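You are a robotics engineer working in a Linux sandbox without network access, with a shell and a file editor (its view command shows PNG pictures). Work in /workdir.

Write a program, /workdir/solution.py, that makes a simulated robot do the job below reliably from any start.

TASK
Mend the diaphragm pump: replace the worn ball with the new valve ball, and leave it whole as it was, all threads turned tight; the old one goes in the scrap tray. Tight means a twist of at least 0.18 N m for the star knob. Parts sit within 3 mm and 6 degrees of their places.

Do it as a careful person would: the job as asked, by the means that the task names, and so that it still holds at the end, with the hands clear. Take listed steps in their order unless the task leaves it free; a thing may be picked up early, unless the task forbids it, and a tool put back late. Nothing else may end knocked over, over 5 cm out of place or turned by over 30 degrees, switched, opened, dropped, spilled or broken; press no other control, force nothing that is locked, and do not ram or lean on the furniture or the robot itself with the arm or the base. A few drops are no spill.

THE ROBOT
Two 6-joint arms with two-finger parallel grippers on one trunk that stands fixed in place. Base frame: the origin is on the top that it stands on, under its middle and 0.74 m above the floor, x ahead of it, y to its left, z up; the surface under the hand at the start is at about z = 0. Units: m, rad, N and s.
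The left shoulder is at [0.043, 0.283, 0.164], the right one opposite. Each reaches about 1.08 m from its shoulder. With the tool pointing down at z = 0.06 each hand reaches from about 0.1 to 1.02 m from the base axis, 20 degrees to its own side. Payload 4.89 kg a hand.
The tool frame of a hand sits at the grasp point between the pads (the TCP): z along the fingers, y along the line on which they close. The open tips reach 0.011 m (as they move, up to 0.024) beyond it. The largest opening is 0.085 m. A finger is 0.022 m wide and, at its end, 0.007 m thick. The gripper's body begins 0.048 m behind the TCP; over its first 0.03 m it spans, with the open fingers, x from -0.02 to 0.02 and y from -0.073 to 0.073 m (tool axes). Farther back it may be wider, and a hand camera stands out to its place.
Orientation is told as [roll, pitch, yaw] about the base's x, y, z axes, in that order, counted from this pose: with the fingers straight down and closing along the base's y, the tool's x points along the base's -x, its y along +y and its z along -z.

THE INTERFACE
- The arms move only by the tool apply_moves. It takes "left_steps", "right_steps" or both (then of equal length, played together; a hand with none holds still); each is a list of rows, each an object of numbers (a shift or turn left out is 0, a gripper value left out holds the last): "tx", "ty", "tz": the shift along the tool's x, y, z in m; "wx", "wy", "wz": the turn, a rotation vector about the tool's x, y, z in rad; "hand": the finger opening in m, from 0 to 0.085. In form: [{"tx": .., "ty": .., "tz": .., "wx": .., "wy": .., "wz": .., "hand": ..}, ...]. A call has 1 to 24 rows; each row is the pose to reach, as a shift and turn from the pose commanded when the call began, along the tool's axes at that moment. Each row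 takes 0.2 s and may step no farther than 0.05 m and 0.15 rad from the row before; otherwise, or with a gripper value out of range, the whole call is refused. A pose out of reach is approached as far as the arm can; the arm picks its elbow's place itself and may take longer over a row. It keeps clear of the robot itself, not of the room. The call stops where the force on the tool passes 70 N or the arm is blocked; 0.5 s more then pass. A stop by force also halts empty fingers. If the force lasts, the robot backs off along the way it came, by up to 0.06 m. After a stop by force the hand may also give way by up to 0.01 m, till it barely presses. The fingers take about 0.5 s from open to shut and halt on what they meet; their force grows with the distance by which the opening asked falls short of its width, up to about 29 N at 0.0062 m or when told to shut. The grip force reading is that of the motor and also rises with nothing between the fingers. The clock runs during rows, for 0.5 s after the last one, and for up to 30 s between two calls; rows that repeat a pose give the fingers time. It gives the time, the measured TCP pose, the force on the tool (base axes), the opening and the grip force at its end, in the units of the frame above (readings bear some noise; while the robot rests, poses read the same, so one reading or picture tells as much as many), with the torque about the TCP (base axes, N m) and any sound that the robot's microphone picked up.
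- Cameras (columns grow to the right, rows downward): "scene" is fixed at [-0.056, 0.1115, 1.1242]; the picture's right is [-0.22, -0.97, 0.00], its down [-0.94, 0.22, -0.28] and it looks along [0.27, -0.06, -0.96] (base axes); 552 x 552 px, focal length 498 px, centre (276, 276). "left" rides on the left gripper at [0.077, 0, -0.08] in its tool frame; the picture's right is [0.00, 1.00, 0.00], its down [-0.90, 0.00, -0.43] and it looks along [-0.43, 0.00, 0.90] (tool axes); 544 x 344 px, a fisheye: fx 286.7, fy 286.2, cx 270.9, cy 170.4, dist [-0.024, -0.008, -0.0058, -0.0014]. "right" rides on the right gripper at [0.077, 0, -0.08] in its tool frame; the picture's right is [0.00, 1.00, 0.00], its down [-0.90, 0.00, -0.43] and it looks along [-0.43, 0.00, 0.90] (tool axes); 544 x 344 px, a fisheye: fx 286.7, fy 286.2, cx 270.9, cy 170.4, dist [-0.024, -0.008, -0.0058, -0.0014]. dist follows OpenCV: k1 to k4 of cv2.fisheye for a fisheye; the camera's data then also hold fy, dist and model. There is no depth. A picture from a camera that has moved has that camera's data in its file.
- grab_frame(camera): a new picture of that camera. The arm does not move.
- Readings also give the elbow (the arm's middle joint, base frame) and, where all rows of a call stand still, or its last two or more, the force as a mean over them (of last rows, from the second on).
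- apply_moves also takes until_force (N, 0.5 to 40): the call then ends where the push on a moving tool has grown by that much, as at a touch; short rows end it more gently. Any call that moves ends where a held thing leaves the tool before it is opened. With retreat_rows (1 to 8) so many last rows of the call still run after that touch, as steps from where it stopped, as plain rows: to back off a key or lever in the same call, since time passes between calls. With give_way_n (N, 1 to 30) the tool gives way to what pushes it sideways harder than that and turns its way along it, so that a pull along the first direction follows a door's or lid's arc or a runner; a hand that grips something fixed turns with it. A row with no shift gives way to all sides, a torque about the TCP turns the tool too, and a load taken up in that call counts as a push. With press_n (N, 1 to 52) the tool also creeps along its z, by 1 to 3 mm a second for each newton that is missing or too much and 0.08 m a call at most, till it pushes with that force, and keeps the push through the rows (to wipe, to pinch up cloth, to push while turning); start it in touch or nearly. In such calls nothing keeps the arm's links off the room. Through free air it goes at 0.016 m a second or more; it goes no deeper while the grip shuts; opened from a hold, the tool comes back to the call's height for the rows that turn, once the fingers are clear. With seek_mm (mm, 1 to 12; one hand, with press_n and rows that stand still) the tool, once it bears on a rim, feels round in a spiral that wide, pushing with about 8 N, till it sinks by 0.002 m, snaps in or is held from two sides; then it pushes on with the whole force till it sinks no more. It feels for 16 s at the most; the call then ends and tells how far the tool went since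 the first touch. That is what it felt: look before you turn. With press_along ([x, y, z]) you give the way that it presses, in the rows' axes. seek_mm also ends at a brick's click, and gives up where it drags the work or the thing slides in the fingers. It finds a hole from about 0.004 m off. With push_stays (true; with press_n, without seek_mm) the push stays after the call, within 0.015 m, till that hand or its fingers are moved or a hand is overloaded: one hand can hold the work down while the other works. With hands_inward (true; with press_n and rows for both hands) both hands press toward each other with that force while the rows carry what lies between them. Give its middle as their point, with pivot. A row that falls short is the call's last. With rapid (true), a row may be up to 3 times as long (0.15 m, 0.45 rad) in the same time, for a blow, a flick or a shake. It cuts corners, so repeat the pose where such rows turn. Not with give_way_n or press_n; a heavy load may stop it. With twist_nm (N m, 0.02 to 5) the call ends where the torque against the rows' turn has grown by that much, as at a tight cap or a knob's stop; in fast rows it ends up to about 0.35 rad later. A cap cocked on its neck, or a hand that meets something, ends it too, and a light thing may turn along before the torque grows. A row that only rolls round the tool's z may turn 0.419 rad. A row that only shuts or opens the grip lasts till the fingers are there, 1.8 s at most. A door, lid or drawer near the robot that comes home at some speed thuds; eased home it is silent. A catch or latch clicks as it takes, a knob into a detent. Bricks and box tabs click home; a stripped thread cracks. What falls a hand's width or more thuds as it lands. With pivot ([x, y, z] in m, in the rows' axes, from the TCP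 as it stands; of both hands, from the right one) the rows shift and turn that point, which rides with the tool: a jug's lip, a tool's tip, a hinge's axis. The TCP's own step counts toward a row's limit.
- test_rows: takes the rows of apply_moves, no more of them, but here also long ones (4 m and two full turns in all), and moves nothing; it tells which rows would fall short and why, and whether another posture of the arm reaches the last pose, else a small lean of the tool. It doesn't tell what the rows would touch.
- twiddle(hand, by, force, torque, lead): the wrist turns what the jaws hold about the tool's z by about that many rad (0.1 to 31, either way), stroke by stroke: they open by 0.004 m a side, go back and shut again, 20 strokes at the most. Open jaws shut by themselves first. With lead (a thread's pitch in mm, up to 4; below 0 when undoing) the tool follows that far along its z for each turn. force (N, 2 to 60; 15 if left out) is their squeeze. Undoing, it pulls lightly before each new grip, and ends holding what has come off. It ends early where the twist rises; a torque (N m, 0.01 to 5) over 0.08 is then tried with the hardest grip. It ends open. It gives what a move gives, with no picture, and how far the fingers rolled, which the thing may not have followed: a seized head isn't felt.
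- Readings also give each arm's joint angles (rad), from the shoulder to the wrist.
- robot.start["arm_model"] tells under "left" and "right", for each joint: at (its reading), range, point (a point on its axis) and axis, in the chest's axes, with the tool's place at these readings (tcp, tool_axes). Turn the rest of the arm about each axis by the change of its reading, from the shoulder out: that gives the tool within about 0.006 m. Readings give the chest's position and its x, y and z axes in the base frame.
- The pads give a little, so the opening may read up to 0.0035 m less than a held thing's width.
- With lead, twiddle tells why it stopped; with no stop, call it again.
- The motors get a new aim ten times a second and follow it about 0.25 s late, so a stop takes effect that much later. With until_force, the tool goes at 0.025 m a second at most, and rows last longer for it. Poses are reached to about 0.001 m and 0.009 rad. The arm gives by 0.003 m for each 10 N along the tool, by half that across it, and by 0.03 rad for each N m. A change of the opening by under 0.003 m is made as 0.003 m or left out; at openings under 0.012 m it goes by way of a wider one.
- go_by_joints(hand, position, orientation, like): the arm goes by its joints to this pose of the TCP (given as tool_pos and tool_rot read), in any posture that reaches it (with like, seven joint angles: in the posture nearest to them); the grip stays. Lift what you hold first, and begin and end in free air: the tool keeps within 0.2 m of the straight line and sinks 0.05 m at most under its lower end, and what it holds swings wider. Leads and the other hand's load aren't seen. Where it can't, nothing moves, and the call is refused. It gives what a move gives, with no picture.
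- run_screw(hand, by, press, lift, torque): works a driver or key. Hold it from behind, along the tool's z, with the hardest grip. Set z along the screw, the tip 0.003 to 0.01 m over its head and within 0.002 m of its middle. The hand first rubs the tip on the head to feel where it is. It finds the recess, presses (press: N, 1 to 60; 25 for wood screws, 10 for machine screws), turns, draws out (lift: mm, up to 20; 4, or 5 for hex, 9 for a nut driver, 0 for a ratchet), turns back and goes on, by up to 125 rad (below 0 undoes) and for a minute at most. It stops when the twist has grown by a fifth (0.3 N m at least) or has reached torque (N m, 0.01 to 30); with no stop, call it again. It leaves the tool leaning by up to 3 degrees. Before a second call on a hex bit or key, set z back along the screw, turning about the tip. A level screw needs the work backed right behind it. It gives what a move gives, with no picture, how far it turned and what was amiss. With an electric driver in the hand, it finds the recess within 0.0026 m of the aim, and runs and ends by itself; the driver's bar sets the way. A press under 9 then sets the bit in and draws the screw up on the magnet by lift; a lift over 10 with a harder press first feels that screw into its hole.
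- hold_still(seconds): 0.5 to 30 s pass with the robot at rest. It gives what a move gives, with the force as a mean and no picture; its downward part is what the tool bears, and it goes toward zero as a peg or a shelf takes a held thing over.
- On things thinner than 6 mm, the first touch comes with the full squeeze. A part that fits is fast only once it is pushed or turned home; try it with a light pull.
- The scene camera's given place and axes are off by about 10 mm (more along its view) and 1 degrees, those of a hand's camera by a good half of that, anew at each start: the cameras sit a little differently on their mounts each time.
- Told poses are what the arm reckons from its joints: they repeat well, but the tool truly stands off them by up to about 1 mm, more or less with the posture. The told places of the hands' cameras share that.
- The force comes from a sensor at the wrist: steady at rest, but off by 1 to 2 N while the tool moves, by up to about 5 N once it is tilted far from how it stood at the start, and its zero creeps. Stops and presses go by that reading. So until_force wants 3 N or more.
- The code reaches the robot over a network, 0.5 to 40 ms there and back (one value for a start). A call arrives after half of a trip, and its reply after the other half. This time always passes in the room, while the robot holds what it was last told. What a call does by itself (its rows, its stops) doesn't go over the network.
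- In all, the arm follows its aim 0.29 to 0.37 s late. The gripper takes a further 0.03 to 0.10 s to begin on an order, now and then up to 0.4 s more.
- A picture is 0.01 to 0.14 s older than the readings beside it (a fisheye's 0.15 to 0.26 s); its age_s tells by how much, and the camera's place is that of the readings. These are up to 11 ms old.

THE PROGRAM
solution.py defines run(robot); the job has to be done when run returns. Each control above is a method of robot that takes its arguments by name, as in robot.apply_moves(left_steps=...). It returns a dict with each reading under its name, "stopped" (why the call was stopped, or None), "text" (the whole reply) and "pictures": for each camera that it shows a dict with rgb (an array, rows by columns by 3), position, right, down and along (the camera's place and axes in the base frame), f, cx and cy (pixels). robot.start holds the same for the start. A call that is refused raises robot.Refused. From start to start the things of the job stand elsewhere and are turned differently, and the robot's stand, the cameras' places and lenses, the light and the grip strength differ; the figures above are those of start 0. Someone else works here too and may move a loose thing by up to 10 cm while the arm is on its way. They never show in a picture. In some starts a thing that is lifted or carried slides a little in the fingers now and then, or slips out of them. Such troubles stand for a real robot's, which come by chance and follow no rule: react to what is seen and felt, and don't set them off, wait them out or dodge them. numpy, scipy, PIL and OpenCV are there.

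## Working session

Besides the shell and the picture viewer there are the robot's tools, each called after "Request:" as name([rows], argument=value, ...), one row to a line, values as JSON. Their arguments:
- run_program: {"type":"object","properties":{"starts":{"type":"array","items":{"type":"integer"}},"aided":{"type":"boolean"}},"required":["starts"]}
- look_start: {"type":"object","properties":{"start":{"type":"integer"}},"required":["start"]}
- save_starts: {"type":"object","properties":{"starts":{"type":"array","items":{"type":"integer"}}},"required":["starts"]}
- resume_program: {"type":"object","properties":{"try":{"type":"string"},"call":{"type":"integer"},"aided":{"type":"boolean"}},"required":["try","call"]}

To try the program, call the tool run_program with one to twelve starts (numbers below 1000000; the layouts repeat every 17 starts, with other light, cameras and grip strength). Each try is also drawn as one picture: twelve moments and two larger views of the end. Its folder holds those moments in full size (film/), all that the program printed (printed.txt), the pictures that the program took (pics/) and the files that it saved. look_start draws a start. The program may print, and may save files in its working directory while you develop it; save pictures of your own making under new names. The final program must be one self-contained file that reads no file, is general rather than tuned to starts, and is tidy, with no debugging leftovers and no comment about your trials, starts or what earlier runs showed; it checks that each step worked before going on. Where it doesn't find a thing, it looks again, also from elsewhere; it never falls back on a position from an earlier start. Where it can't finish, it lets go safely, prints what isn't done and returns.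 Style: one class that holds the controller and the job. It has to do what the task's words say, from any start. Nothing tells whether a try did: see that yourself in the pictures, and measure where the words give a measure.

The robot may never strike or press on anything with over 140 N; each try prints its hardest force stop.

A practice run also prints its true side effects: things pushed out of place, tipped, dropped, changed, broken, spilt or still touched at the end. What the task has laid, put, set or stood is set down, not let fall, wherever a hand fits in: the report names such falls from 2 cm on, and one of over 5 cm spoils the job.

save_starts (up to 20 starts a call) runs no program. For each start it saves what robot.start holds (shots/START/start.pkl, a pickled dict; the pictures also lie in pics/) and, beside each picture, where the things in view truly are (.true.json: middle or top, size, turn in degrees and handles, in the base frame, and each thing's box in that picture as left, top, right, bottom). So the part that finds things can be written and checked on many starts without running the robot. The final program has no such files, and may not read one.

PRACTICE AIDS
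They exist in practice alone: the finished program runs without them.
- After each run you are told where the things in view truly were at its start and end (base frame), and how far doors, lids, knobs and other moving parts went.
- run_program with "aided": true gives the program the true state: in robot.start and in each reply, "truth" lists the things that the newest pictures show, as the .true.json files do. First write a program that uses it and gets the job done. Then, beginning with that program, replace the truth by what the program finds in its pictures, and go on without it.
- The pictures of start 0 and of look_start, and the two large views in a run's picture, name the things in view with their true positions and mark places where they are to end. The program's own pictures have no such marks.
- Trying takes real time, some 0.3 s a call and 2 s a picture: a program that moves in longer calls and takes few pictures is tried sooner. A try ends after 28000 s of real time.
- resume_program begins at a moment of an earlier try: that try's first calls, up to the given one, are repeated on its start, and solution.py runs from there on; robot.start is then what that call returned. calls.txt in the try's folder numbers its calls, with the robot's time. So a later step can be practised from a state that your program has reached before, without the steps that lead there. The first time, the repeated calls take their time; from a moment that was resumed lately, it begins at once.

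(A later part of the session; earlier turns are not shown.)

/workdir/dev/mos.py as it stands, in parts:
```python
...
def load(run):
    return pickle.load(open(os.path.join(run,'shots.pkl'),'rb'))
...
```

```bash
mkdir -p /workdir/src && cd /workdir && cat > src/a_head.py <<'E'
"""Mend the diaphragm pump: open it, swap the worn ball for the new one, close it and tighten it."""
import cv2
import numpy as np
from scipy.spatial import ConvexHull

SIDE = {'left': 1, 'right': -1}
FLIP = np.diag([-1., 1., -1., 1.])      # hand frame (z up the wrist, camera at -x) <-> tool frame
TURN = 2 * np.pi
NOTCH = TURN / 10                       # the jaws meet a five-lobed knob alike every 36 degrees

# The pump's frame lies on the bench under its middle, with y along its length.
DECK, SLEEVE_TOP, STUD_TOP, SEAT_LEVEL = 0.122, 0.156, 0.165, 0.133
STUD, SEAT, PITCH, BALL = 0.098, 0.05, 0.0015, 0.0125
TRAY_FLOOR = 0.004
TIGHT = 0.3                             # N m; the task asks for 0.18 at least

KIND = {'pump': 'pump', 'manifold': 'manifold', 'first knob': 'knob', 'second knob': 'knob',
        'new ball': 'ball', 'worn ball': 'ball', 'sound ball': 'ball',
        'tray': 'tray', 'rest': 'rest', 'leaflet': 'leaflet', 'trunk': 'trunk'}
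KNOBS = {'first knob': 1, 'second knob': -1}

# kind: (height of the TCP over the part's origin, its width in the jaws, the opening that clears it)
GRIP = {'knob': (0.029, 0.034, 0.047), 'manifold': (0.056, 0.030, 0.048), 'ball': (0.018, 0.025, 0.039)}
HOVER = 0.06


def rigid(shift=(0, 0, 0), turn=(0, 0, 0)):
    """The 4 x 4 transform of a shift and a rotation vector."""
    matrix = np.eye(4)
    matrix[:3, :3] = cv2.Rodrigues(np.array(turn, float))[0]
    matrix[:3, 3] = shift
    return matrix


def frame(x=0., y=0., z=0., yaw=0., tilt=0.):
    """The transform of a pose: a place, a yaw, and a tilt about the turned y axis."""
    c, s, ct, st = np.cos(yaw), np.sin(yaw), np.cos(tilt), np.sin(tilt)
    return np.array([[c * ct, -s, c * st, x], [s * ct, c, s * st, y], [-st, 0, ct, z], [0, 0, 0, 1]])


def pose_of(matrix, yaw_near=0.):
    """The inverse of frame(), with the yaw counted so that it lies within half a turn of yaw_near."""
    yaw = np.arctan2(-matrix[0, 1], matrix[1, 1])
    yaw += TURN * np.round((yaw_near - yaw) / TURN)
    return np.r_[matrix[:3, 3], yaw, np.arctan2(-matrix[2, 0], matrix[2, 2])]


def turn_of(matrix):
    """The rotation vector of a transform."""
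    return cv2.Rodrigues(np.ascontiguousarray(matrix[:3, :3]))[0].ravel()


def carry(matrix, points):
    return points @ matrix[:3, :3].T + matrix[:3, 3]


def backed(pose, distance):
    """The pose drawn back along the fingers."""
    return np.r_[carry(frame(*pose), np.array([0, 0, distance])), pose[3:]]


def line(start, goal, step, turn=0.12):
    """Evenly spaced poses from start (left out) to goal."""
    change = goal - start
    count = int(np.ceil(max(np.linalg.norm(change[:3]) / step, np.linalg.norm(change[3:]) / turn, 1e-6)))
    return [start + change * (i + 1) / count for i in range(count)]


def ring(radius, z, count=24, x=0., y=0., phase=0.):
    angle = phase + np.arange(count) * TURN / count
    return np.c_[x + radius * np.cos(angle), y + radius * np.sin(angle), np.full(count, z)]


def box(half_x, half_y, low, high, x=0., y=0.):
    return np.array([[x + i * half_x, y + j * half_y, z] for i in (-1, 1) for j in (-1, 1) for z in (low, high)])


def drum(radius, low, high, y=0., count=8):
    return np.r_[ring(radius, low, count, y=y, phase=np.pi / count), ring(radius, high, count, y=y, phase=np.pi / count)]


def faces(corners, count=14):
    """The planes (outward normal, offset) of the corners' convex hull, repeated to a fixed count."""
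    planes = np.unique(np.round(ConvexHull(corners).equations, 6), axis=0)
    return planes[np.arange(count) % len(planes)]


# What the hand must keep clear of: convex blocks in each kind's own frame.
BULK = {
    'pump': [box(0.058, 0.11, 0, 0.014), box(0.023, 0.113, 0.112, DECK), box(0.063, 0.008, 0.03, 0.06),
             drum(0.052, -0.075, 0.075)[:, [0, 2, 1]] + [0, 0, 0.064],
             box(0.004, 0.004, DECK, STUD_TOP, y=STUD), box(0.004, 0.004, DECK, STUD_TOP, y=-STUD)],
    'manifold': [box(0.021, 0.072, 0, 0.035), box(0.012, 0.11, 0, 0.034), box(0.015, 0.018, 0.03, 0.054)],
    'knob': [drum(0.019, 0, 0.022)],
    'ball': [drum(0.0135, -BALL, BALL)],
    'tray': [box(0.0025, 0.065, 0, 0.028, x=0.0425), box(0.0025, 0.065, 0, 0.028, x=-0.0425),
             box(0.045, 0.0025, 0, 0.028, y=0.0625), box(0.045, 0.0025, 0, 0.028, y=-0.0625)],
    'rest': [box(0.022, 0.075, 0, 0.012)],
    'leaflet': [np.r_[box(0.097, 0.21, 0, 0.001), box(0.004, 0.21, 0.264, 0.265)]],
    'trunk': [drum(0.055, 0, 0.1), box(0.07, 0.032, 0.085, 0.115, x=-0.01),
              np.r_[box(0.025, 0.025, 0.1, 0.101), box(0.025, 0.025, 0.6, 0.601, x=-0.17)]],
}
PLANES = {kind: np.array([faces(block) for block in blocks]) for kind, blocks in BULK.items()}


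def hand_shape(opening):
    """Spheres (x, y, z, radius) in the hand frame that outline the gripper and its camera."""
    half = opening / 2
    tip = -np.interp(opening, [0.025, 0.05, 0.085], [0.024, 0.021, 0.011])
    rim = np.array([[0.011, half, tip], [0.011, half + 0.007, tip], [0.011, half + 0.009, 0], [0.02, half + 0.033, 0.02],
                    [0.02, 0.07, 0.06], [0.02, 0.067, 0.08]])
    rim = np.concatenate([rim[:1]] + [np.linspace(a, b, 4)[1:] for a, b in zip(rim, rim[1:])])
    skin = np.concatenate([rim * [i, j, 1] for i in (-1, 0, 1) for j in (-1, 1)] + [ring(0.038, 0.085, 8)])
    bodies = [[0, 0, z, 0.04] for z in (0.115, 0.15, 0.19)] + [[x, 0, 0.096, 0.024] for x in (-0.082, -0.065, 0.04)]
    return np.r_[np.c_[skin, np.zeros(len(skin))], bodies]


def load_shape(kind):
    """Points that outline a carried part."""
    return np.concatenate([np.linspace(a, b, 7) for block in BULK[kind] for a, b in zip(block, np.roll(block, 2, 0))])


E
cat > src/c_motion.py <<'E'
class PumpMender:
    """Holds the arms' controller, the eyes and the job."""

    def __init__(self, robot):
        self.robot = robot
        self.now = robot.start
        self.arms = {hand: {key: np.array(value, float) for key, value in robot.start['arm_model'][hand].items()}
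                     for hand in SIDE}
        self.aim = {hand: self.measured(hand) for hand in SIDE}      # what the arm was last told, as a transform
        self.at = {hand: self.measured_pose(hand) for hand in SIDE}  # the same as (x, y, z, yaw, tilt)
        self.hand = None                                             # the hand at work; the other one waits aside
        self.held = None                                             # the name of what it holds
        self.in_hand = np.eye(4)                                     # where that sits, in the hand frame
        self.where = {'trunk': np.eye(4)}                            # name: transform in the base frame
        self.mount = {hand: np.zeros(6) for hand in SIDE}            # corrections to the cameras' told places
        self.pump_for = {}                                           # the pump's place as each arm reckons it
        self.bench = None                                            # map of where bare bench was seen
        self.views = []
        self.done = []

    # ---------------------------------------------------------------- readings and rows

    def call(self, control, **arguments):
        self.now = getattr(self.robot, control)(**arguments)
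        return self.now['stopped']

    def read(self, name, hand=None):
        return np.array(self.now[f'{hand or self.hand}_{name}'], float)

    def measured(self, hand):
        roll, pitch, yaw = self.read('tool_rot', hand)
        return frame(*self.read('tool_pos', hand), yaw, pitch) @ rigid(turn=(roll, 0, 0))

    def measured_pose(self, hand):
        joints = self.read('joint angles', hand)
        return pose_of(self.measured(hand), SIDE[hand] * (joints[6] - joints[0]))

    def note_aim(self, pose, aim=None, trust=0.):
        """Book the pose that the hand was sent to; the readings correct it by the share trust, or wholly if it is far off."""
        aim = frame(*pose) if aim is None else aim
        miss = np.linalg.inv(aim) @ self.measured(self.hand)
        if np.linalg.norm(miss[:3, 3]) > 0.003 or np.linalg.norm(turn_of(miss)) > 0.025:
            pose, trust = self.measured_pose(self.hand), 1.
        self.at[self.hand] = np.array(pose)
        self.aim[self.hand] = aim @ rigid(miss[:3, 3] * trust, turn_of(miss) * trust)

    def rows(self, poses):
        start = np.linalg.inv(self.aim[self.hand] @ FLIP)
        steps = [start @ frame(*pose) @ FLIP for pose in poses]
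        return [dict(zip(('tx', 'ty', 'tz', 'wx', 'wy', 'wz'), map(float, np.r_[step[:3, 3], turn_of(step)])))
                for step in steps]

    def send(self, rows, **limits):
        return self.call('apply_moves', **{self.hand + '_steps': rows}, **limits)

    def follow(self, poses):
        """Run through poses in free air; tell whether the hand got to the last one."""
        for first in range(0, len(poses), 24):
            batch = poses[first:first + 24]
            stopped = self.send(self.rows(batch))
            self.note_aim(batch[-1], trust=0.25)
            if np.linalg.norm(self.at[self.hand] - batch[-1]) > (0.005 if stopped else 0.03):
                return False
        return True

    def slide(self, goal, step=0.02):
        return self.follow(line(self.at[self.hand], goal, step))

    def feel(self, goal, force=3, step=0.0015):
        """Go straight toward goal until something is touched; give the way that was left, or None without a touch."""
        start = self.at[self.hand]
        poses = line(start, goal, step)
        for first in range(0, len(poses), 24):
            batch = poses[first:first + 24]
            if self.send(self.rows(batch), until_force=force):
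                way = goal[:3] - start[:3]
                share = (self.read('tool_pos') - start[:3]) @ way / (way @ way)
                self.note_aim(start + (goal - start) * share)
                return (1 - share) * np.linalg.norm(way)
            self.note_aim(batch[-1])
        return None

    def spin(self, angle, lead=0., **limits):
        """Roll the hand about its fingers (clockwise from above is positive), following a thread of pitch lead."""
        count = int(np.ceil(abs(angle) / 0.41))
        turns = angle * np.arange(1, count + 1) / count
        stopped = self.send([{'wz': float(a), 'tz': float(a * lead / TURN)} for a in turns], **limits)
        if stopped or 'press_n' in limits:
            now = self.measured_pose(self.hand)
            angle, sink = self.at[self.hand][3] - now[3], self.at[self.hand][2] - now[2]
        else:
            sink = angle * lead / TURN
        self.note_aim(self.at[self.hand] - [0, 0, sink, angle, 0], self.aim[self.hand] @ frame(z=-sink, yaw=-angle))
        return stopped

    def jaws(self, opening):
        self.send([{'hand': float(opening)}])

    def holds(self, name):
        return abs(self.read('gripper_width') - GRIP[KIND[name]][1]) < 0.004

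    # ---------------------------------------------------------------- planning

    def posture(self, hand, pose, joints=None):
        """Joint angles and joint places that put the hand at pose, or None where the arm can't."""
        arm, goal = self.arms[hand], frame(*pose) @ FLIP
        chest = np.array(self.robot.start['chest position'])
        joints = (arm['at'] if joints is None else joints).copy()
        joints[6] = joints[0] + SIDE[hand] * pose[3]
        for _ in range(25):
            chain, points, axes = rigid(chest), [], []
            for point, axis, angle in zip(arm['point'], arm['axis'], joints - arm['at']):
                points.append(carry(chain, point))
                axes.append(chain[:3, :3] @ axis)
                link = rigid(turn=axis * angle)
                link[:3, 3] = point - link[:3, :3] @ point
                chain = chain @ link
            tcp = carry(chain, arm['tcp'])
            miss = np.r_[goal[:3, 3] - tcp, turn_of(goal[:3, :3] @ (chain[:3, :3] @ arm['tool_axes'].T).T)]
            if np.linalg.norm(miss) < 0.002:
                low, high = arm['range'].T
                inside = (joints > low + 0.05) & (joints < high - 0.05) | (low == high)
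                return (joints, np.array(points)) if inside.all() else None
            jacobian = np.r_[np.cross(axes, tcp - np.array(points)).T, np.transpose(axes)]
            change = jacobian.T @ np.linalg.solve(jacobian @ jacobian.T + 1e-5 * np.eye(6), miss)
            joints += change * min(1, 0.5 / np.abs(change).max())
        return None

    def obstacles(self, without=()):
        return np.concatenate([PLANES[KIND[name]] @ np.linalg.inv(place) for name, place in self.where.items()
                               if name != self.held and name not in without])

    @staticmethod
    def gap(spheres, planes):
        """The least distance between the spheres and the blocks with these planes."""
        outside = (planes[..., :3] @ spheres[:, :3].T + planes[..., 3:]).max(axis=1)
        return (outside - spheres[:, 3]).min()

    def shape(self, opening, loaded):
        spheres = hand_shape(opening)
        if loaded and self.held:
            points = carry(self.in_hand, load_shape(KIND[self.held]))
            spheres = np.r_[spheres, np.c_[points, np.zeros(len(points))]]
        return spheres

    def clearance(self, hand, poses, spheres, planes, enough=0.):
        """The least gap to any block along the poses, the forearm's too; it ends at a gap under enough or a pose out of reach."""
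        joints, least = None, 1.
        for pose in poses:
            posture = self.posture(hand, pose, joints)
            if posture is None:
                return -1.
            joints, points = posture
            bends = np.r_[points[3:6], carry(frame(*pose), np.array([[0, 0, 0.242]]))]
            links = np.concatenate([np.linspace(a, b, 5) for a, b in zip(bends, bends[1:])])
            body = np.c_[carry(frame(*pose), spheres[:, :3]), spheres[:, 3]]
            least = min(least, self.gap(np.r_[body, np.c_[links, np.full(len(links), 0.06)]], planes))
            if least < enough:
                break
        return least

    def route(self, goal, opening):
        """Corner poses of the shortest clear way to goal: up, across (by a detour if need be) and down."""
        start = self.at[self.hand]
        spheres, planes = self.shape(opening, True), self.obstacles()
        if np.linalg.norm(goal - start) < 0.015:
            return [goal]
        tightest = min(self.clearance(self.hand, [end], spheres, planes) for end in (start, goal))
        margin = min(0.015, tightest - 0.002)
        lowest = max(start[2], goal[2])
        ways = []
        for z in [lowest] + [z for z in np.arange(0.1, 0.47, 0.04) if z > lowest + 0.01]:
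            up, down = np.r_[start[:2], z, start[3:]], np.r_[goal[:2], z, goal[3:]]
            ways.append([up, down, goal])
            ways += [[up, (up + down) / 2 + np.r_[shift, 0, 0], down, goal]
                     for radius in (0.08, 0.16) for shift in ring(radius, 0, 6)]
        ways.sort(key=lambda way: np.linalg.norm(np.diff([start] + way, axis=0)[:, :3], axis=1).sum() + 0.1 * len(way))
        for way in ways:
            poses = [pose for a, b in zip([start] + way, way) for pose in line(a, b, 0.015, 0.15)]
            if all(self.clearance(self.hand, part, spheres, planes, margin) >= margin for part in (poses[::4], poses)):
                return way
        return None

    def in_reach(self, way):
        """Ask the robot itself whether it can go this way."""
        poses = [pose for a, b in zip([self.at[self.hand]] + way, way) for pose in line(a, b, 0.25, 0.8)]
        rows = self.rows(poses[-24:])
        for before, row in zip(rows, rows[1:]):     # keep the turn counted on past half a turn
            keys = ('wx', 'wy', 'wz')
            last, turn = np.array([before[k] for k in keys]), np.array([row[k] for k in keys])
            other = turn * (1 - TURN / max(np.linalg.norm(turn), 1e-9))
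            if np.linalg.norm(other - last) < np.linalg.norm(turn - last):
                row.update(zip(keys, map(float, other)))
        return 'fall short' not in self.robot.test_rows(**{self.hand + '_steps': rows})['text']

    def travel(self, goal, then=None):
        """Go to goal by a clear way, provided that the pose then can be reached from there; tell whether that worked."""
        way = self.route(goal, float(self.read('gripper_width')))
        if way is None or not self.in_reach(way + ([] if then is None else [then])):
            return False
        step = 0.025 if self.held else 0.04
        return self.follow([pose for a, b in zip([self.at[self.hand]] + way, way) for pose in line(a, b, step)])

    def withdraw(self):
        """Bring the working hand up and aside, where it is out of the other's way."""
        if self.hand:
            aside = np.array([0.42, 0.42 * SIDE[self.hand], 0.42, 0, 0])
            if not self.travel(aside):
                self.slide(np.r_[self.at[self.hand][:2], 0.42, self.at[self.hand][3:]])
                if not self.travel(aside):
                    raise RuntimeError(f'the {self.hand} hand finds no way aside')

    def use(self, hand):
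        if hand != self.hand:
            self.withdraw()
            self.hand = hand
            if hand in self.pump_for:
                shift = self.pump_for[hand] @ np.linalg.inv(self.where['pump'])
                for name in [name for name, place in self.where.items() if name == 'pump' or place[2, 3] > DECK - 0.01]:
                    self.where[name] = shift @ self.where[name]

    def hand_poses(self, name, places, grip, hands):
        """(hand, pose, place) for the clear and reachable ways to have the part in the jaws at one of the places, best first."""
        kind = KIND[name]
        turns = {'ball': [(yaw, tilt) for yaw in np.arange(24) * TURN / 24 for tilt in np.radians([0, -15, 15, -28, 28])],
                 'knob': [(k * NOTCH, 0) for k in range(10)],
                 'manifold': [(0, 0)] if self.held else [(0, 0), (np.pi, 0)]}[kind]
        spheres, planes = hand_shape(GRIP[kind][2]), self.obstacles(without=[name])
        for place in places:
            options = []
            for yaw, tilt in turns:
                pose = pose_of(place @ frame(yaw=yaw, tilt=tilt) @ np.linalg.inv(grip))
                gap = min(self.gap(np.c_[carry(frame(*backed(pose, back)), spheres[:, :3]), spheres[:, 3]], planes)
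                          for back in (0, HOVER / 2, HOVER))
                for hand in hands if gap > 0.002 else []:
                    for whole in (-TURN, 0, TURN):
                        cost = (0.02 * abs(pose[4]) - min(gap, 0.025) + 0.004 * (hand != self.hand)
                                + 0.001 * abs(pose[3] + whole - self.at[hand][3]))
                        if abs(pose[3] + whole) < 4.5:
                            options.append((cost, hand, pose + [0, 0, 0, whole, 0]))
            for _, hand, pose in sorted(options, key=lambda option: option[0]):
                if self.clearance(hand, [pose, backed(pose, HOVER)], spheres, planes, 0.002) >= 0.002:
                    yield hand, pose, place

    def hover(self, name, places, grip, hands):
        """Bring a hand over the first of the places that it can work at; give its pose there and the place."""
        for _, (hand, pose, place) in zip(range(25), self.hand_poses(name, places, grip, hands)):
            self.use(hand)
            if not self.held and abs(self.read('gripper_width') - GRIP[KIND[name]][2]) > 0.003:
                self.jaws(GRIP[KIND[name]][2])
            if self.travel(backed(pose, HOVER), then=pose):
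                return pose, place
        raise RuntimeError(f'no hand can get to where the {name} is to be taken or put')

E
cat > src/e_job.py <<'E'
    # ---------------------------------------------------------------- taking and putting

    def on_pump(self, y, z):
        return self.where['pump'] @ frame(y=y, z=z)

    def take(self, name):
        """Look for the part, close the jaws on it and lift it."""
        kind = KIND[name]
        height, _, opening = GRIP[kind]
        grip = frame(z=-height)
        for _ in range(8):
            pose, _ = self.hover(name, [self.where[name]], grip, SIDE)
            grasp = np.linalg.inv(self.where[name]) @ frame(*pose)
            if not self.look_again(name):
                self.search(name)
                continue
            seen = pose_of(self.where[name] @ grasp, pose[3])
            if np.linalg.norm((seen - pose) * [1, 1, 1, 0.03, 0]) > 0.006:
                continue
            self.slide(backed(seen, 0.026))
            left = self.feel(seen, force=4, step=0.003)
            if (left or 0) > 0.003 or not self.between_jaws(name):
                self.slide(backed(seen, HOVER))
                continue
            self.jaws(0)
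            if self.holds(name):
                self.held, self.in_hand = name, np.linalg.inv(grasp)
                self.slide(backed(seen, HOVER), 0.01)
                if self.still_held():
                    return
            else:
                self.jaws(opening)
                self.slide(backed(seen, HOVER))
        raise RuntimeError(f'the {name} could not be picked up')

    def still_held(self):
        """Check the jaws and see how the part sits in them; if it is gone, find it again."""
        name = self.held
        if self.holds(name):
            self.look_in_hand()
            return True
        self.held = None
        self.search(name)
        return False

    def lower(self, places, rise=0.008):
        """Carry the held part to one of the places and lower it by touch; give the place, and how far above it the part stopped."""
        name = self.held
        pose, place = self.hover(name, places, self.in_hand, [self.hand])
        grasp = frame(*pose) @ self.in_hand
        if not self.still_held():
            return place, None
        pose = pose_of(grasp @ np.linalg.inv(self.in_hand), pose[3])
        self.slide(backed(pose, rise), 0.01)
        left = self.feel(backed(pose, -0.006))
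        return place, (left or 0) - 0.006

    def release(self):
        name = self.held
        self.where[name] = frame(*self.at[self.hand]) @ self.in_hand
        self.held = None
        self.jaws(GRIP[KIND[name]][2])
        self.slide(backed(self.at[self.hand], HOVER))

    def put(self, name, places, rise=0.008, within=0.004):
        """Get the part to one of places() and see it lie there."""
        for _ in range(6):
            if self.held != name:
                self.take(name)
            place, above = self.lower(places(), rise)
            if above is None:
                continue
            if above > 0.003:
                self.slide(backed(self.at[self.hand], 0.02), 0.005)
                continue
            self.release()
            if not self.look_again(name):
                self.search(name)
            if np.linalg.norm(self.where[name][:3, 3] - place[:3, 3]) < within:
                return
        raise RuntimeError(f'the {name} could not be put in its place')

    def free_places(self, name):
        """Places on bare bench for setting a part aside, well away from all else and the nearest first."""
        planes, shape = self.obstacles(without=[name]), load_shape(KIND[name])
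        yaw = pose_of(self.where['pump'])[3]
        if KIND[name] == 'manifold':
            yaw = pose_of(self.measured(self.hand) @ self.in_hand)[3]
        ball, found = self.where['new ball'][:2, 3], []
        for x in np.arange(-0.1, 0.5, 0.02):
            for y in np.arange(-0.44, 0.45, 0.02):
                points = carry(frame(x, y, 0, yaw), shape)
                room = min(self.bare_around(points), self.gap(np.c_[points, np.zeros(len(points))], planes),
                           np.linalg.norm(points[:, :2] - ball, axis=1).min() - 0.05)
                if room > 0.025:
                    found.append((np.hypot(*([x, y] - self.at[self.hand][:2])) - 4 * min(room, 0.07), x, y))
        return [frame(x, y, 0, yaw) for _, x, y in sorted(found)]

    def set_aside(self, name):
        self.put(name, lambda: self.free_places(name), within=0.15)

    # ---------------------------------------------------------------- the knobs

    def stroke_ends(self, pose):
        """The least and the greatest yaw at which the hand, at pose, meets the knob as it does now."""
        yaws = [yaw for yaw in pose[3] + np.arange(-10, 11) * NOTCH
                if all(self.posture(self.hand, np.r_[pose[:3], yaw + spare, 0]) for spare in (-0.04, 0.04))
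                and abs(yaw) < 4.5]
        return min(yaws), max(yaws)

    def on_thread(self):
        """Try the held knob with a light pull."""
        pose = self.at[self.hand]
        if self.feel(backed(pose, 0.006), force=5, step=0.001) is None:
            return False
        self.slide(pose)
        return True

    def unscrew(self, name):
        height, _, opening = GRIP['knob']
        grip = frame(z=-height)
        pose, _ = self.hover(name, [self.where[name]], grip, SIDE)
        least, most = self.stroke_ends(pose)
        self.spin(pose[3] - least)
        pose[3] = least
        self.slide(backed(pose, 0.02))
        if (self.feel(pose, force=4, step=0.003) or 0) > 0.003:
            raise RuntimeError(f'the jaws do not get round the {name}')
        for stroke in range(14):
            self.jaws(0)
            if not self.holds(name):
                raise RuntimeError(f'the jaws do not hold the {name}')
            self.spin(least - most, PITCH)
            if not self.on_thread():
                self.held, self.in_hand = name, grip
                self.slide(backed(self.at[self.hand], 0.03), 0.01)
                self.still_held()
                return stroke * (most - least)
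            self.jaws(opening)
            self.spin(most - least)
        raise RuntimeError(f'the {name} does not come off')

    def start_thread(self, name):
        """Set the knob on its stud and turn it till it holds; give the turn made."""
        for attempt in range(8):
            if self.held != name:
                self.take(name)
            top = self.on_pump(KNOBS[name] * STUD, STUD_TOP)
            pose, _ = self.hover(name, [top], self.in_hand, [self.hand])
            least, most = self.stroke_ends(pose)
            self.spin(pose[3] - most)
            if not self.still_held():
                continue
            probe = ring(0.0018 * (attempt > 1), 0, 3, phase=attempt // 3)[attempt % 3]
            pose = np.r_[top[:3, 3] + probe - carry(frame(yaw=most), self.in_hand[:3, 3]), most, 0]
            self.slide(backed(pose, 0.008), 0.01)
            self.feel(backed(pose, -0.006), step=0.001)
            self.spin(most - least, press_n=4)
            if self.on_thread():
                self.held = None
                return most - least
            self.slide(backed(self.at[self.hand], 0.02), 0.01)
        raise RuntimeError(f'the {name} does not take its thread')

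    def screw_on(self, name, free_turn):
        """Run the knob down by free_turn, which is known to be short of its seat, then tighten it by feel."""
        opening = GRIP['knob'][2]
        turned = self.start_thread(name)
        stud = self.on_pump(KNOBS[name] * STUD, SLEEVE_TOP)
        while True:
            self.jaws(opening)
            least, most = self.stroke_ends(self.at[self.hand])
            self.spin(self.at[self.hand][3] - most)
            self.slide(np.r_[stud[:2, 3], self.at[self.hand][2:]])
            stroke = min(most - least, NOTCH * ((free_turn - turned) // NOTCH))
            if stroke < 1:
                break
            self.jaws(0)
            turned += stroke
            if self.spin(stroke, PITCH, twist_nm=0.2):
                turned = free_turn
        for _ in range(5):
            stopped = self.call('twiddle', hand=self.hand, by=31., force=20, lead=PITCH * 1000, torque=TIGHT)
            self.note_aim(self.measured_pose(self.hand), trust=1.)
            if stopped:
                break
        self.where[name] = stud
        self.slide(backed(self.at[self.hand], HOVER))
        if 'rose to the torque' not in (stopped or '') or not self.look_again(name):
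            raise RuntimeError(f'the {name} did not get tight')

    # ---------------------------------------------------------------- the job

    def mend(self):
        self.survey()
        free_turn = {}
        for name in KNOBS:
            free_turn[name] = self.unscrew(name)
            self.set_aside(name)
        closed = np.linalg.inv(self.where['pump']) @ self.where['manifold']
        self.set_aside('manifold')
        seat = self.worn_seat()
        self.put('worn ball', lambda: [self.where['tray'] @ frame(z=TRAY_FLOOR + BALL)], within=0.06)
        self.put('new ball', lambda: [self.on_pump(seat, SEAT_LEVEL)])
        self.put('manifold', lambda: [self.where['pump'] @ closed], rise=STUD_TOP - DECK + 0.005)
        for name in KNOBS:
            self.screw_on(name, free_turn[name] - 1)
        self.withdraw()


def run(robot):
    PumpMender(robot).mend()
E
cat > src/x_aid.py <<'E'


# ---- development only: truth in place of sight, and logging
import pickle, time
TRUE = {'knob': ('star knob',), 'manifold': ('outlet manifold',), 'ball': ('valve ball', 'worn ball'),
        'tray': ('scrap tray',), 'rest': ('ball rest',), 'leaflet': ('leaflet',)}
def true_place(t, kind):
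    if 'top' in t:
        return frame(t['top'][0], t['top'][1], 0, np.radians(t['yaw'] + 90))
    c = np.array(t['centre']); yaw = np.radians(t['yaw'])
    if kind == 'ball': return frame(*c)
    if kind == 'knob': return frame(*c, yaw) @ frame(-0.0012, 0, -0.011)
    return frame(c[0], c[1], c[2] - t['size'][2] / 2, yaw + np.pi / 2)
class Aided(PumpMender):
    def __init__(s, robot):
        super().__init__(robot); s.meta = []; s.log = open('log.txt', 'w')
    def say(s, *a):
        print('%6.1f' % s.now['clock'], *a, file=s.log, flush=True)
    def call(s, control, **k):
        st = super().call(control, **k)
        if s.hand:
            rows = k.get(s.hand + '_steps', [])
            extra = [l for l in s.now['text'].split('\n') if 'sound' in l or 'heard' in l or 'micro' in l]
            s.say('   ', control, len(rows), {a: b for a, b in k.items() if 'steps' not in a}, s.hand, np.round(s.measured_pose(s.hand), 4).tolist(), 'w', s.read('gripper_width'), 'F', s.read('force').tolist(), 'T', s.read('ft_torque').tolist(), (st or '')[:130], extra or '')
        return st
    def in_reach(s, way):
        ok = super().in_reach(way)
        if not ok: s.say('NOT IN REACH', np.round(way, 3).tolist())
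        return ok
    def look(s, tag=''):
        s.call('hold_still', seconds=0.5)
        o = s.robot.grab_frame(camera=s.hand)
        s.meta.append(dict(tag=tag, cam=s.hand, truth=o.get('truth'), held=s.held, in_hand=s.in_hand.copy(), where={k: v.copy() for k, v in s.where.items()},
                           read={k: v for k, v in s.now.items() if k not in ('pictures', 'text', 'truth', 'arm_model')}))
        pickle.dump(s.meta, open('meta.pkl', 'wb'))
        s.truth = o['truth']
        return o
    def true(s, name, near=None, radius=9):
        kind = KIND[name]; best = None
        for t in s.truth:
            if t['name'] in TRUE[kind] and (t['name'] == 'worn ball') == (name == 'worn ball'):
                p = true_place(t, kind)
                others = [q for n, q in s.where.items() if n != name and KIND[n] == kind and np.linalg.norm(q[:3, 3] - p[:3, 3]) < 0.005]
                d = 0 if near is None else np.linalg.norm(p[:3, 3] - near[:3, 3])
                if not others and d < radius and (best is None or d < best[0]): best = (d, p, t)
        if best and best[2].get('tilt', 0) > 3 and kind != 'ball': s.say('TILTED', name, best[2]); print('TILTED', name, best[2])
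        return best and best[1:]
    def survey(s):
        s.hand = 'right'
        for hand, side in SIDE.items():
            s.use(hand)
            for k, (x, y, yaw) in enumerate([(0.17, 0.18, 0), (0.22, 0.24, -1), (0.24, 0.12, -2)]):
                if s.travel(np.array([x, y * side, 0.42, yaw * side * np.pi / 2, 0])):
                    s.look('survey')
                    for name in ('manifold', 'tray', 'rest', 'leaflet', 'new ball'):
                        t = s.true(name)
                        if t: s.where[name] = t[0]
        m = pose_of(s.where['manifold']); s.where['pump'] = frame(m[0], m[1], 0, m[3])
        for name, e in KNOBS.items(): s.where[name] = s.on_pump(e * STUD, SLEEVE_TOP) @ frame(yaw=-np.pi / 2)
        s.B = m[1] < 0
        for hand in ('right', 'left'):
            s.use(hand)
            for k in range(4):
                yaw = SIDE[hand] * (-np.pi + k * np.pi / 2)
                if s.travel(np.array([m[0], m[1], 0.29 if k % 2 else 0.25, yaw, 0])): s.look('pump')
    def bare_around(s, points):
        x, y = points[:, 0], points[:, 1]
        edge = (0.34 - x) if s.B else (x + 0.04)
        return min(edge.min(), (np.hypot(x - 0.06, np.abs(y) - 0.42) - 0.1).min())
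    def look_again(s, name):
        s.look('again ' + name)
        t = s.true(name, s.where[name], 0.13)
        if not t: s.say('NOT SEEN', name); return False
        p = t[0]
        if KIND[name] in ('knob', 'manifold'):
            per = NOTCH if KIND[name] == 'knob' else np.pi
            d = pose_of(s.where[name])[3] - pose_of(p)[3]; p = p @ frame(yaw=per * np.round(d / per))
        d = (p[:3, 3] - s.where[name][:3, 3]) * 1000
        s.say('SEEN', name, np.round(d, 1), t[1])
        if np.linalg.norm(d) > 4: print('%.0f moved' % s.now['clock'], name, np.round(d), t[1]['centre'], t[1]['tilt'])
        s.where[name] = p
        return True
    def between_jaws(s, name):
        s.look('jaws ' + name)
        t = s.true(name, s.where[name], 0.004)
        if not t: print('%.0f not between jaws' % s.now['clock'], name)
        return bool(t)
    def look_in_hand(s):
        s.look('hand ' + s.held)
        H = s.measured(s.hand)
        t = s.true(s.held, H @ s.in_hand, 0.05)
        if not t: s.say('HELD NOT SEEN'); return
        rel = np.linalg.inv(H) @ t[0]; d = (rel[:3, 3] - s.in_hand[:3, 3]) * 1000
        s.say('HELD', s.held, np.round(d, 1), t[1])
        if np.linalg.norm(d) > 2:
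            print('%.0f slid' % s.now['clock'], s.held, np.round(d, 1), t[1]['tilt']); s.in_hand = s.in_hand.copy(); s.in_hand[:3, 3] = rel[:3, 3]
    def search(s, name):
        print('%.0f search' % s.now['clock'], name, np.round(s.at[s.hand], 3)); s.say('SEARCH', name)
        s.where.pop(name, None)
        here = s.at[s.hand]; side = SIDE[s.hand]
        for p in [np.r_[here[:2], 0.3, here[3], 0]] + [np.array([x, y * side, 0.42, yaw * side * np.pi / 2, 0]) for x, y, yaw in [(0.17, 0.18, 0), (0.22, 0.24, -1), (0.24, 0.12, -2)]]:
            if s.travel(p):
                s.look('search ' + name); t = s.true(name)
                if t:
                    print('   found', t[1]); s.where[name] = t[0]
                    if KIND[name] != 'ball' and t[1]['tilt'] > 8: raise RuntimeError('on its side')
                    return
        raise RuntimeError('lost ' + name)
    def worn_seat(s):
        m = pose_of(s.where['pump'])
        yaw = min([0, np.pi, -np.pi], key=lambda y: abs(y - s.at[s.hand][3]) + 9 * (s.posture(s.hand, np.array([m[0], m[1], 0.22, y, 0])) is None))
        s.travel(np.array([m[0], m[1], 0.22, yaw, 0])); s.look('seats')
        s.where['worn ball'] = s.true('worn ball')[0]
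        y = (np.linalg.inv(s.where['pump']) @ s.where['worn ball'])[1, 3]; y = SEAT * np.sign(y)
        s.where['sound ball'] = s.on_pump(-y, SEAT_LEVEL)
        return y
    def put(s, name, places, **k):
        s.say('PUT', name)
        if name == 'worn ball':
            def again():
                s.look('tray'); t = s.true('tray')
                if t: s.where['tray'] = t[0]
                return places()
            return super().put(name, again, **k)
        return super().put(name, places, **k)
def run(robot):
    m = Aided(robot); t = time.process_time()
    try: m.mend(); print('DONE', m.now['clock'], 'cpu', round(time.process_time() - t))
    except RuntimeError as e: print('FAILED', m.now['clock'], e)
E
cat src/a_head.py src/c_motion.py src/e_job.py src/x_aid.py > solution.py
cat > dev/fake.py <<'E'
# kinematic stand-in for quick planner checks (no physics)
import pickle,sys,time,numpy as np
sys.path.insert(0,'/workdir')
import solution as S
st=pickle.load(open('/workdir/shots/0/start.pkl','rb'))
class R: start=st
m=S.PumpMender(R())
t=time.time()
for h,p,q in [('left',[0.165,0.148,0.185,-3.456,0],[0.721,-0.543,0,2.372,1.829,1.567,-2.728]),('right',[0.023,-0.101,0.028,1.57,0],[1.251,-0.094,0,2.606,2.512,1.566,-0.318])]:
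    print(np.round(m.posture(h,np.array(p))[0],3),q)
print(time.time()-t, m.at, len(S.hand_shape(0.04)), len(S.load_shape('manifold')))
E
python3 dev/fake.py
```

```text
[ 0.725 -0.544  0.     2.374  1.83   1.571 -2.732] [0.721, -0.543, 0, 2.372, 1.829, 1.567, -2.728]
[ 1.253 -0.1    0.     2.606  2.507  1.571 -0.317] [1.251, -0.094, 0, 2.606, 2.512, 1.566, -0.318]
0.005097389221191406 {'left': array([ 0.5123,  0.2293,  0.4241,  0.    , -0.    ]), 'right': array([ 0.4174, -0.2254,  0.4632,  0.    , -0.001 ])} 110 168
```

```bash
cd /workdir && ls -la src solution.py && python3 -c "import solution"
```

```text
-rw-r--r-- 1 agent agent 36075 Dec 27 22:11 solution.py

src:
total 52
drwxr-xr-x 2 agent agent  4096 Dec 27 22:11 .
drwxr-xr-x 9 agent agent  4096 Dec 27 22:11 ..
-rw-r--r-- 1 agent agent  5669 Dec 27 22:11 a_head.py
-rw-r--r-- 1 agent agent 13995 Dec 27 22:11 c_motion.py
-rw-r--r-- 1 agent agent  9308 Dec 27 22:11 e_job.py
-rw-r--r-- 1 agent agent  7103 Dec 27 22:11 x_aid.py
```

Request:
run_program(starts=[1,3], aided=true)

```text
start 1: the program ran to its end; ended at 302 s after 213 calls; force stops 0; side effects: none; picture: runs/012_start1/film.png
truly, at the start (base frame, m): valve ball middle [0.255, 0.09, 0.013], turned -129.0 degrees; outlet manifold middle [0.165, 0.05, 0.149], turned -90.0 degrees; star knob middle [0.165, 0.147, 0.167], turned -90.0 degrees; star knob middle [0.165, -0.049, 0.167], turned -90.0 degrees; scrap tray top [0.26, -0.21, 0.004], turned -90.0 degrees; leaflet middle [0.402, 0.121, 0.133], turned -92.0 degrees
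truly, at the end (base frame, m): valve ball middle [0.255, 0.09, 0.013], turned -129.0 degrees; outlet manifold middle [0.165, 0.05, 0.149], turned -90.0 degrees; star knob middle [0.241, 0.24, 0.011], turned 0.0 degrees; star knob middle [0.062, -0.122, 0.011], turned -42.0 degrees; scrap tray top [0.26, -0.21, 0.004], turned -90.0 degrees; ball rest middle [0.14, -0.205, 0.006], turned -90.0 degrees; scrap tray middle [0.26, -0.21, 0.014], turned -90.0 degrees; leaflet middle [0.402, 0.121, 0.133], turned -92.0 degrees; valve seats carton middle [0.63, -0.48, 0.025], turned -93.0 degrees
292 slid second knob [-1.9  0.4  1. ] 1
FAILED 302.2 the left hand finds no way aside

start 3: the program ran to its end; ended at 164 s after 145 calls; force stops 0; side effects: dp knob0 is still touched; picture: runs/012_start3/film.png
truly, at the start (base frame, m): valve ball middle [0.277, -0.048, 0.013], turned 137.0 degrees; outlet manifold middle [0.135, -0.05, 0.149], turned 90.0 degrees; star knob middle [0.135, -0.147, 0.167], turned 90.0 degrees; star knob middle [0.135, 0.049, 0.167], turned 90.0 degrees; scrap tray top [0.04, 0.21, 0.004], turned 90.0 degrees
truly, at the end (base frame, m): valve ball middle [0.277, -0.048, 0.013], turned 137.0 degrees; outlet manifold middle [0.135, -0.05, 0.149], turned 90.0 degrees; star knob middle [0.134, -0.148, 0.169], turned -154.0 degrees; star knob middle [0.135, 0.049, 0.167], turned 90.0 degrees; scrap tray top [0.04, 0.21, 0.004], turned 90.0 degrees; leaflet middle [-0.218, 0.019, 0.133], turned 79.0 degrees; ball rest middle [0.16, 0.205, 0.006], turned 90.0 degrees; scrap tray middle [0.04, 0.21, 0.014], turned 90.0 degrees
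FAILED 161.9 no hand can get to where the first knob is to be taken or put
```

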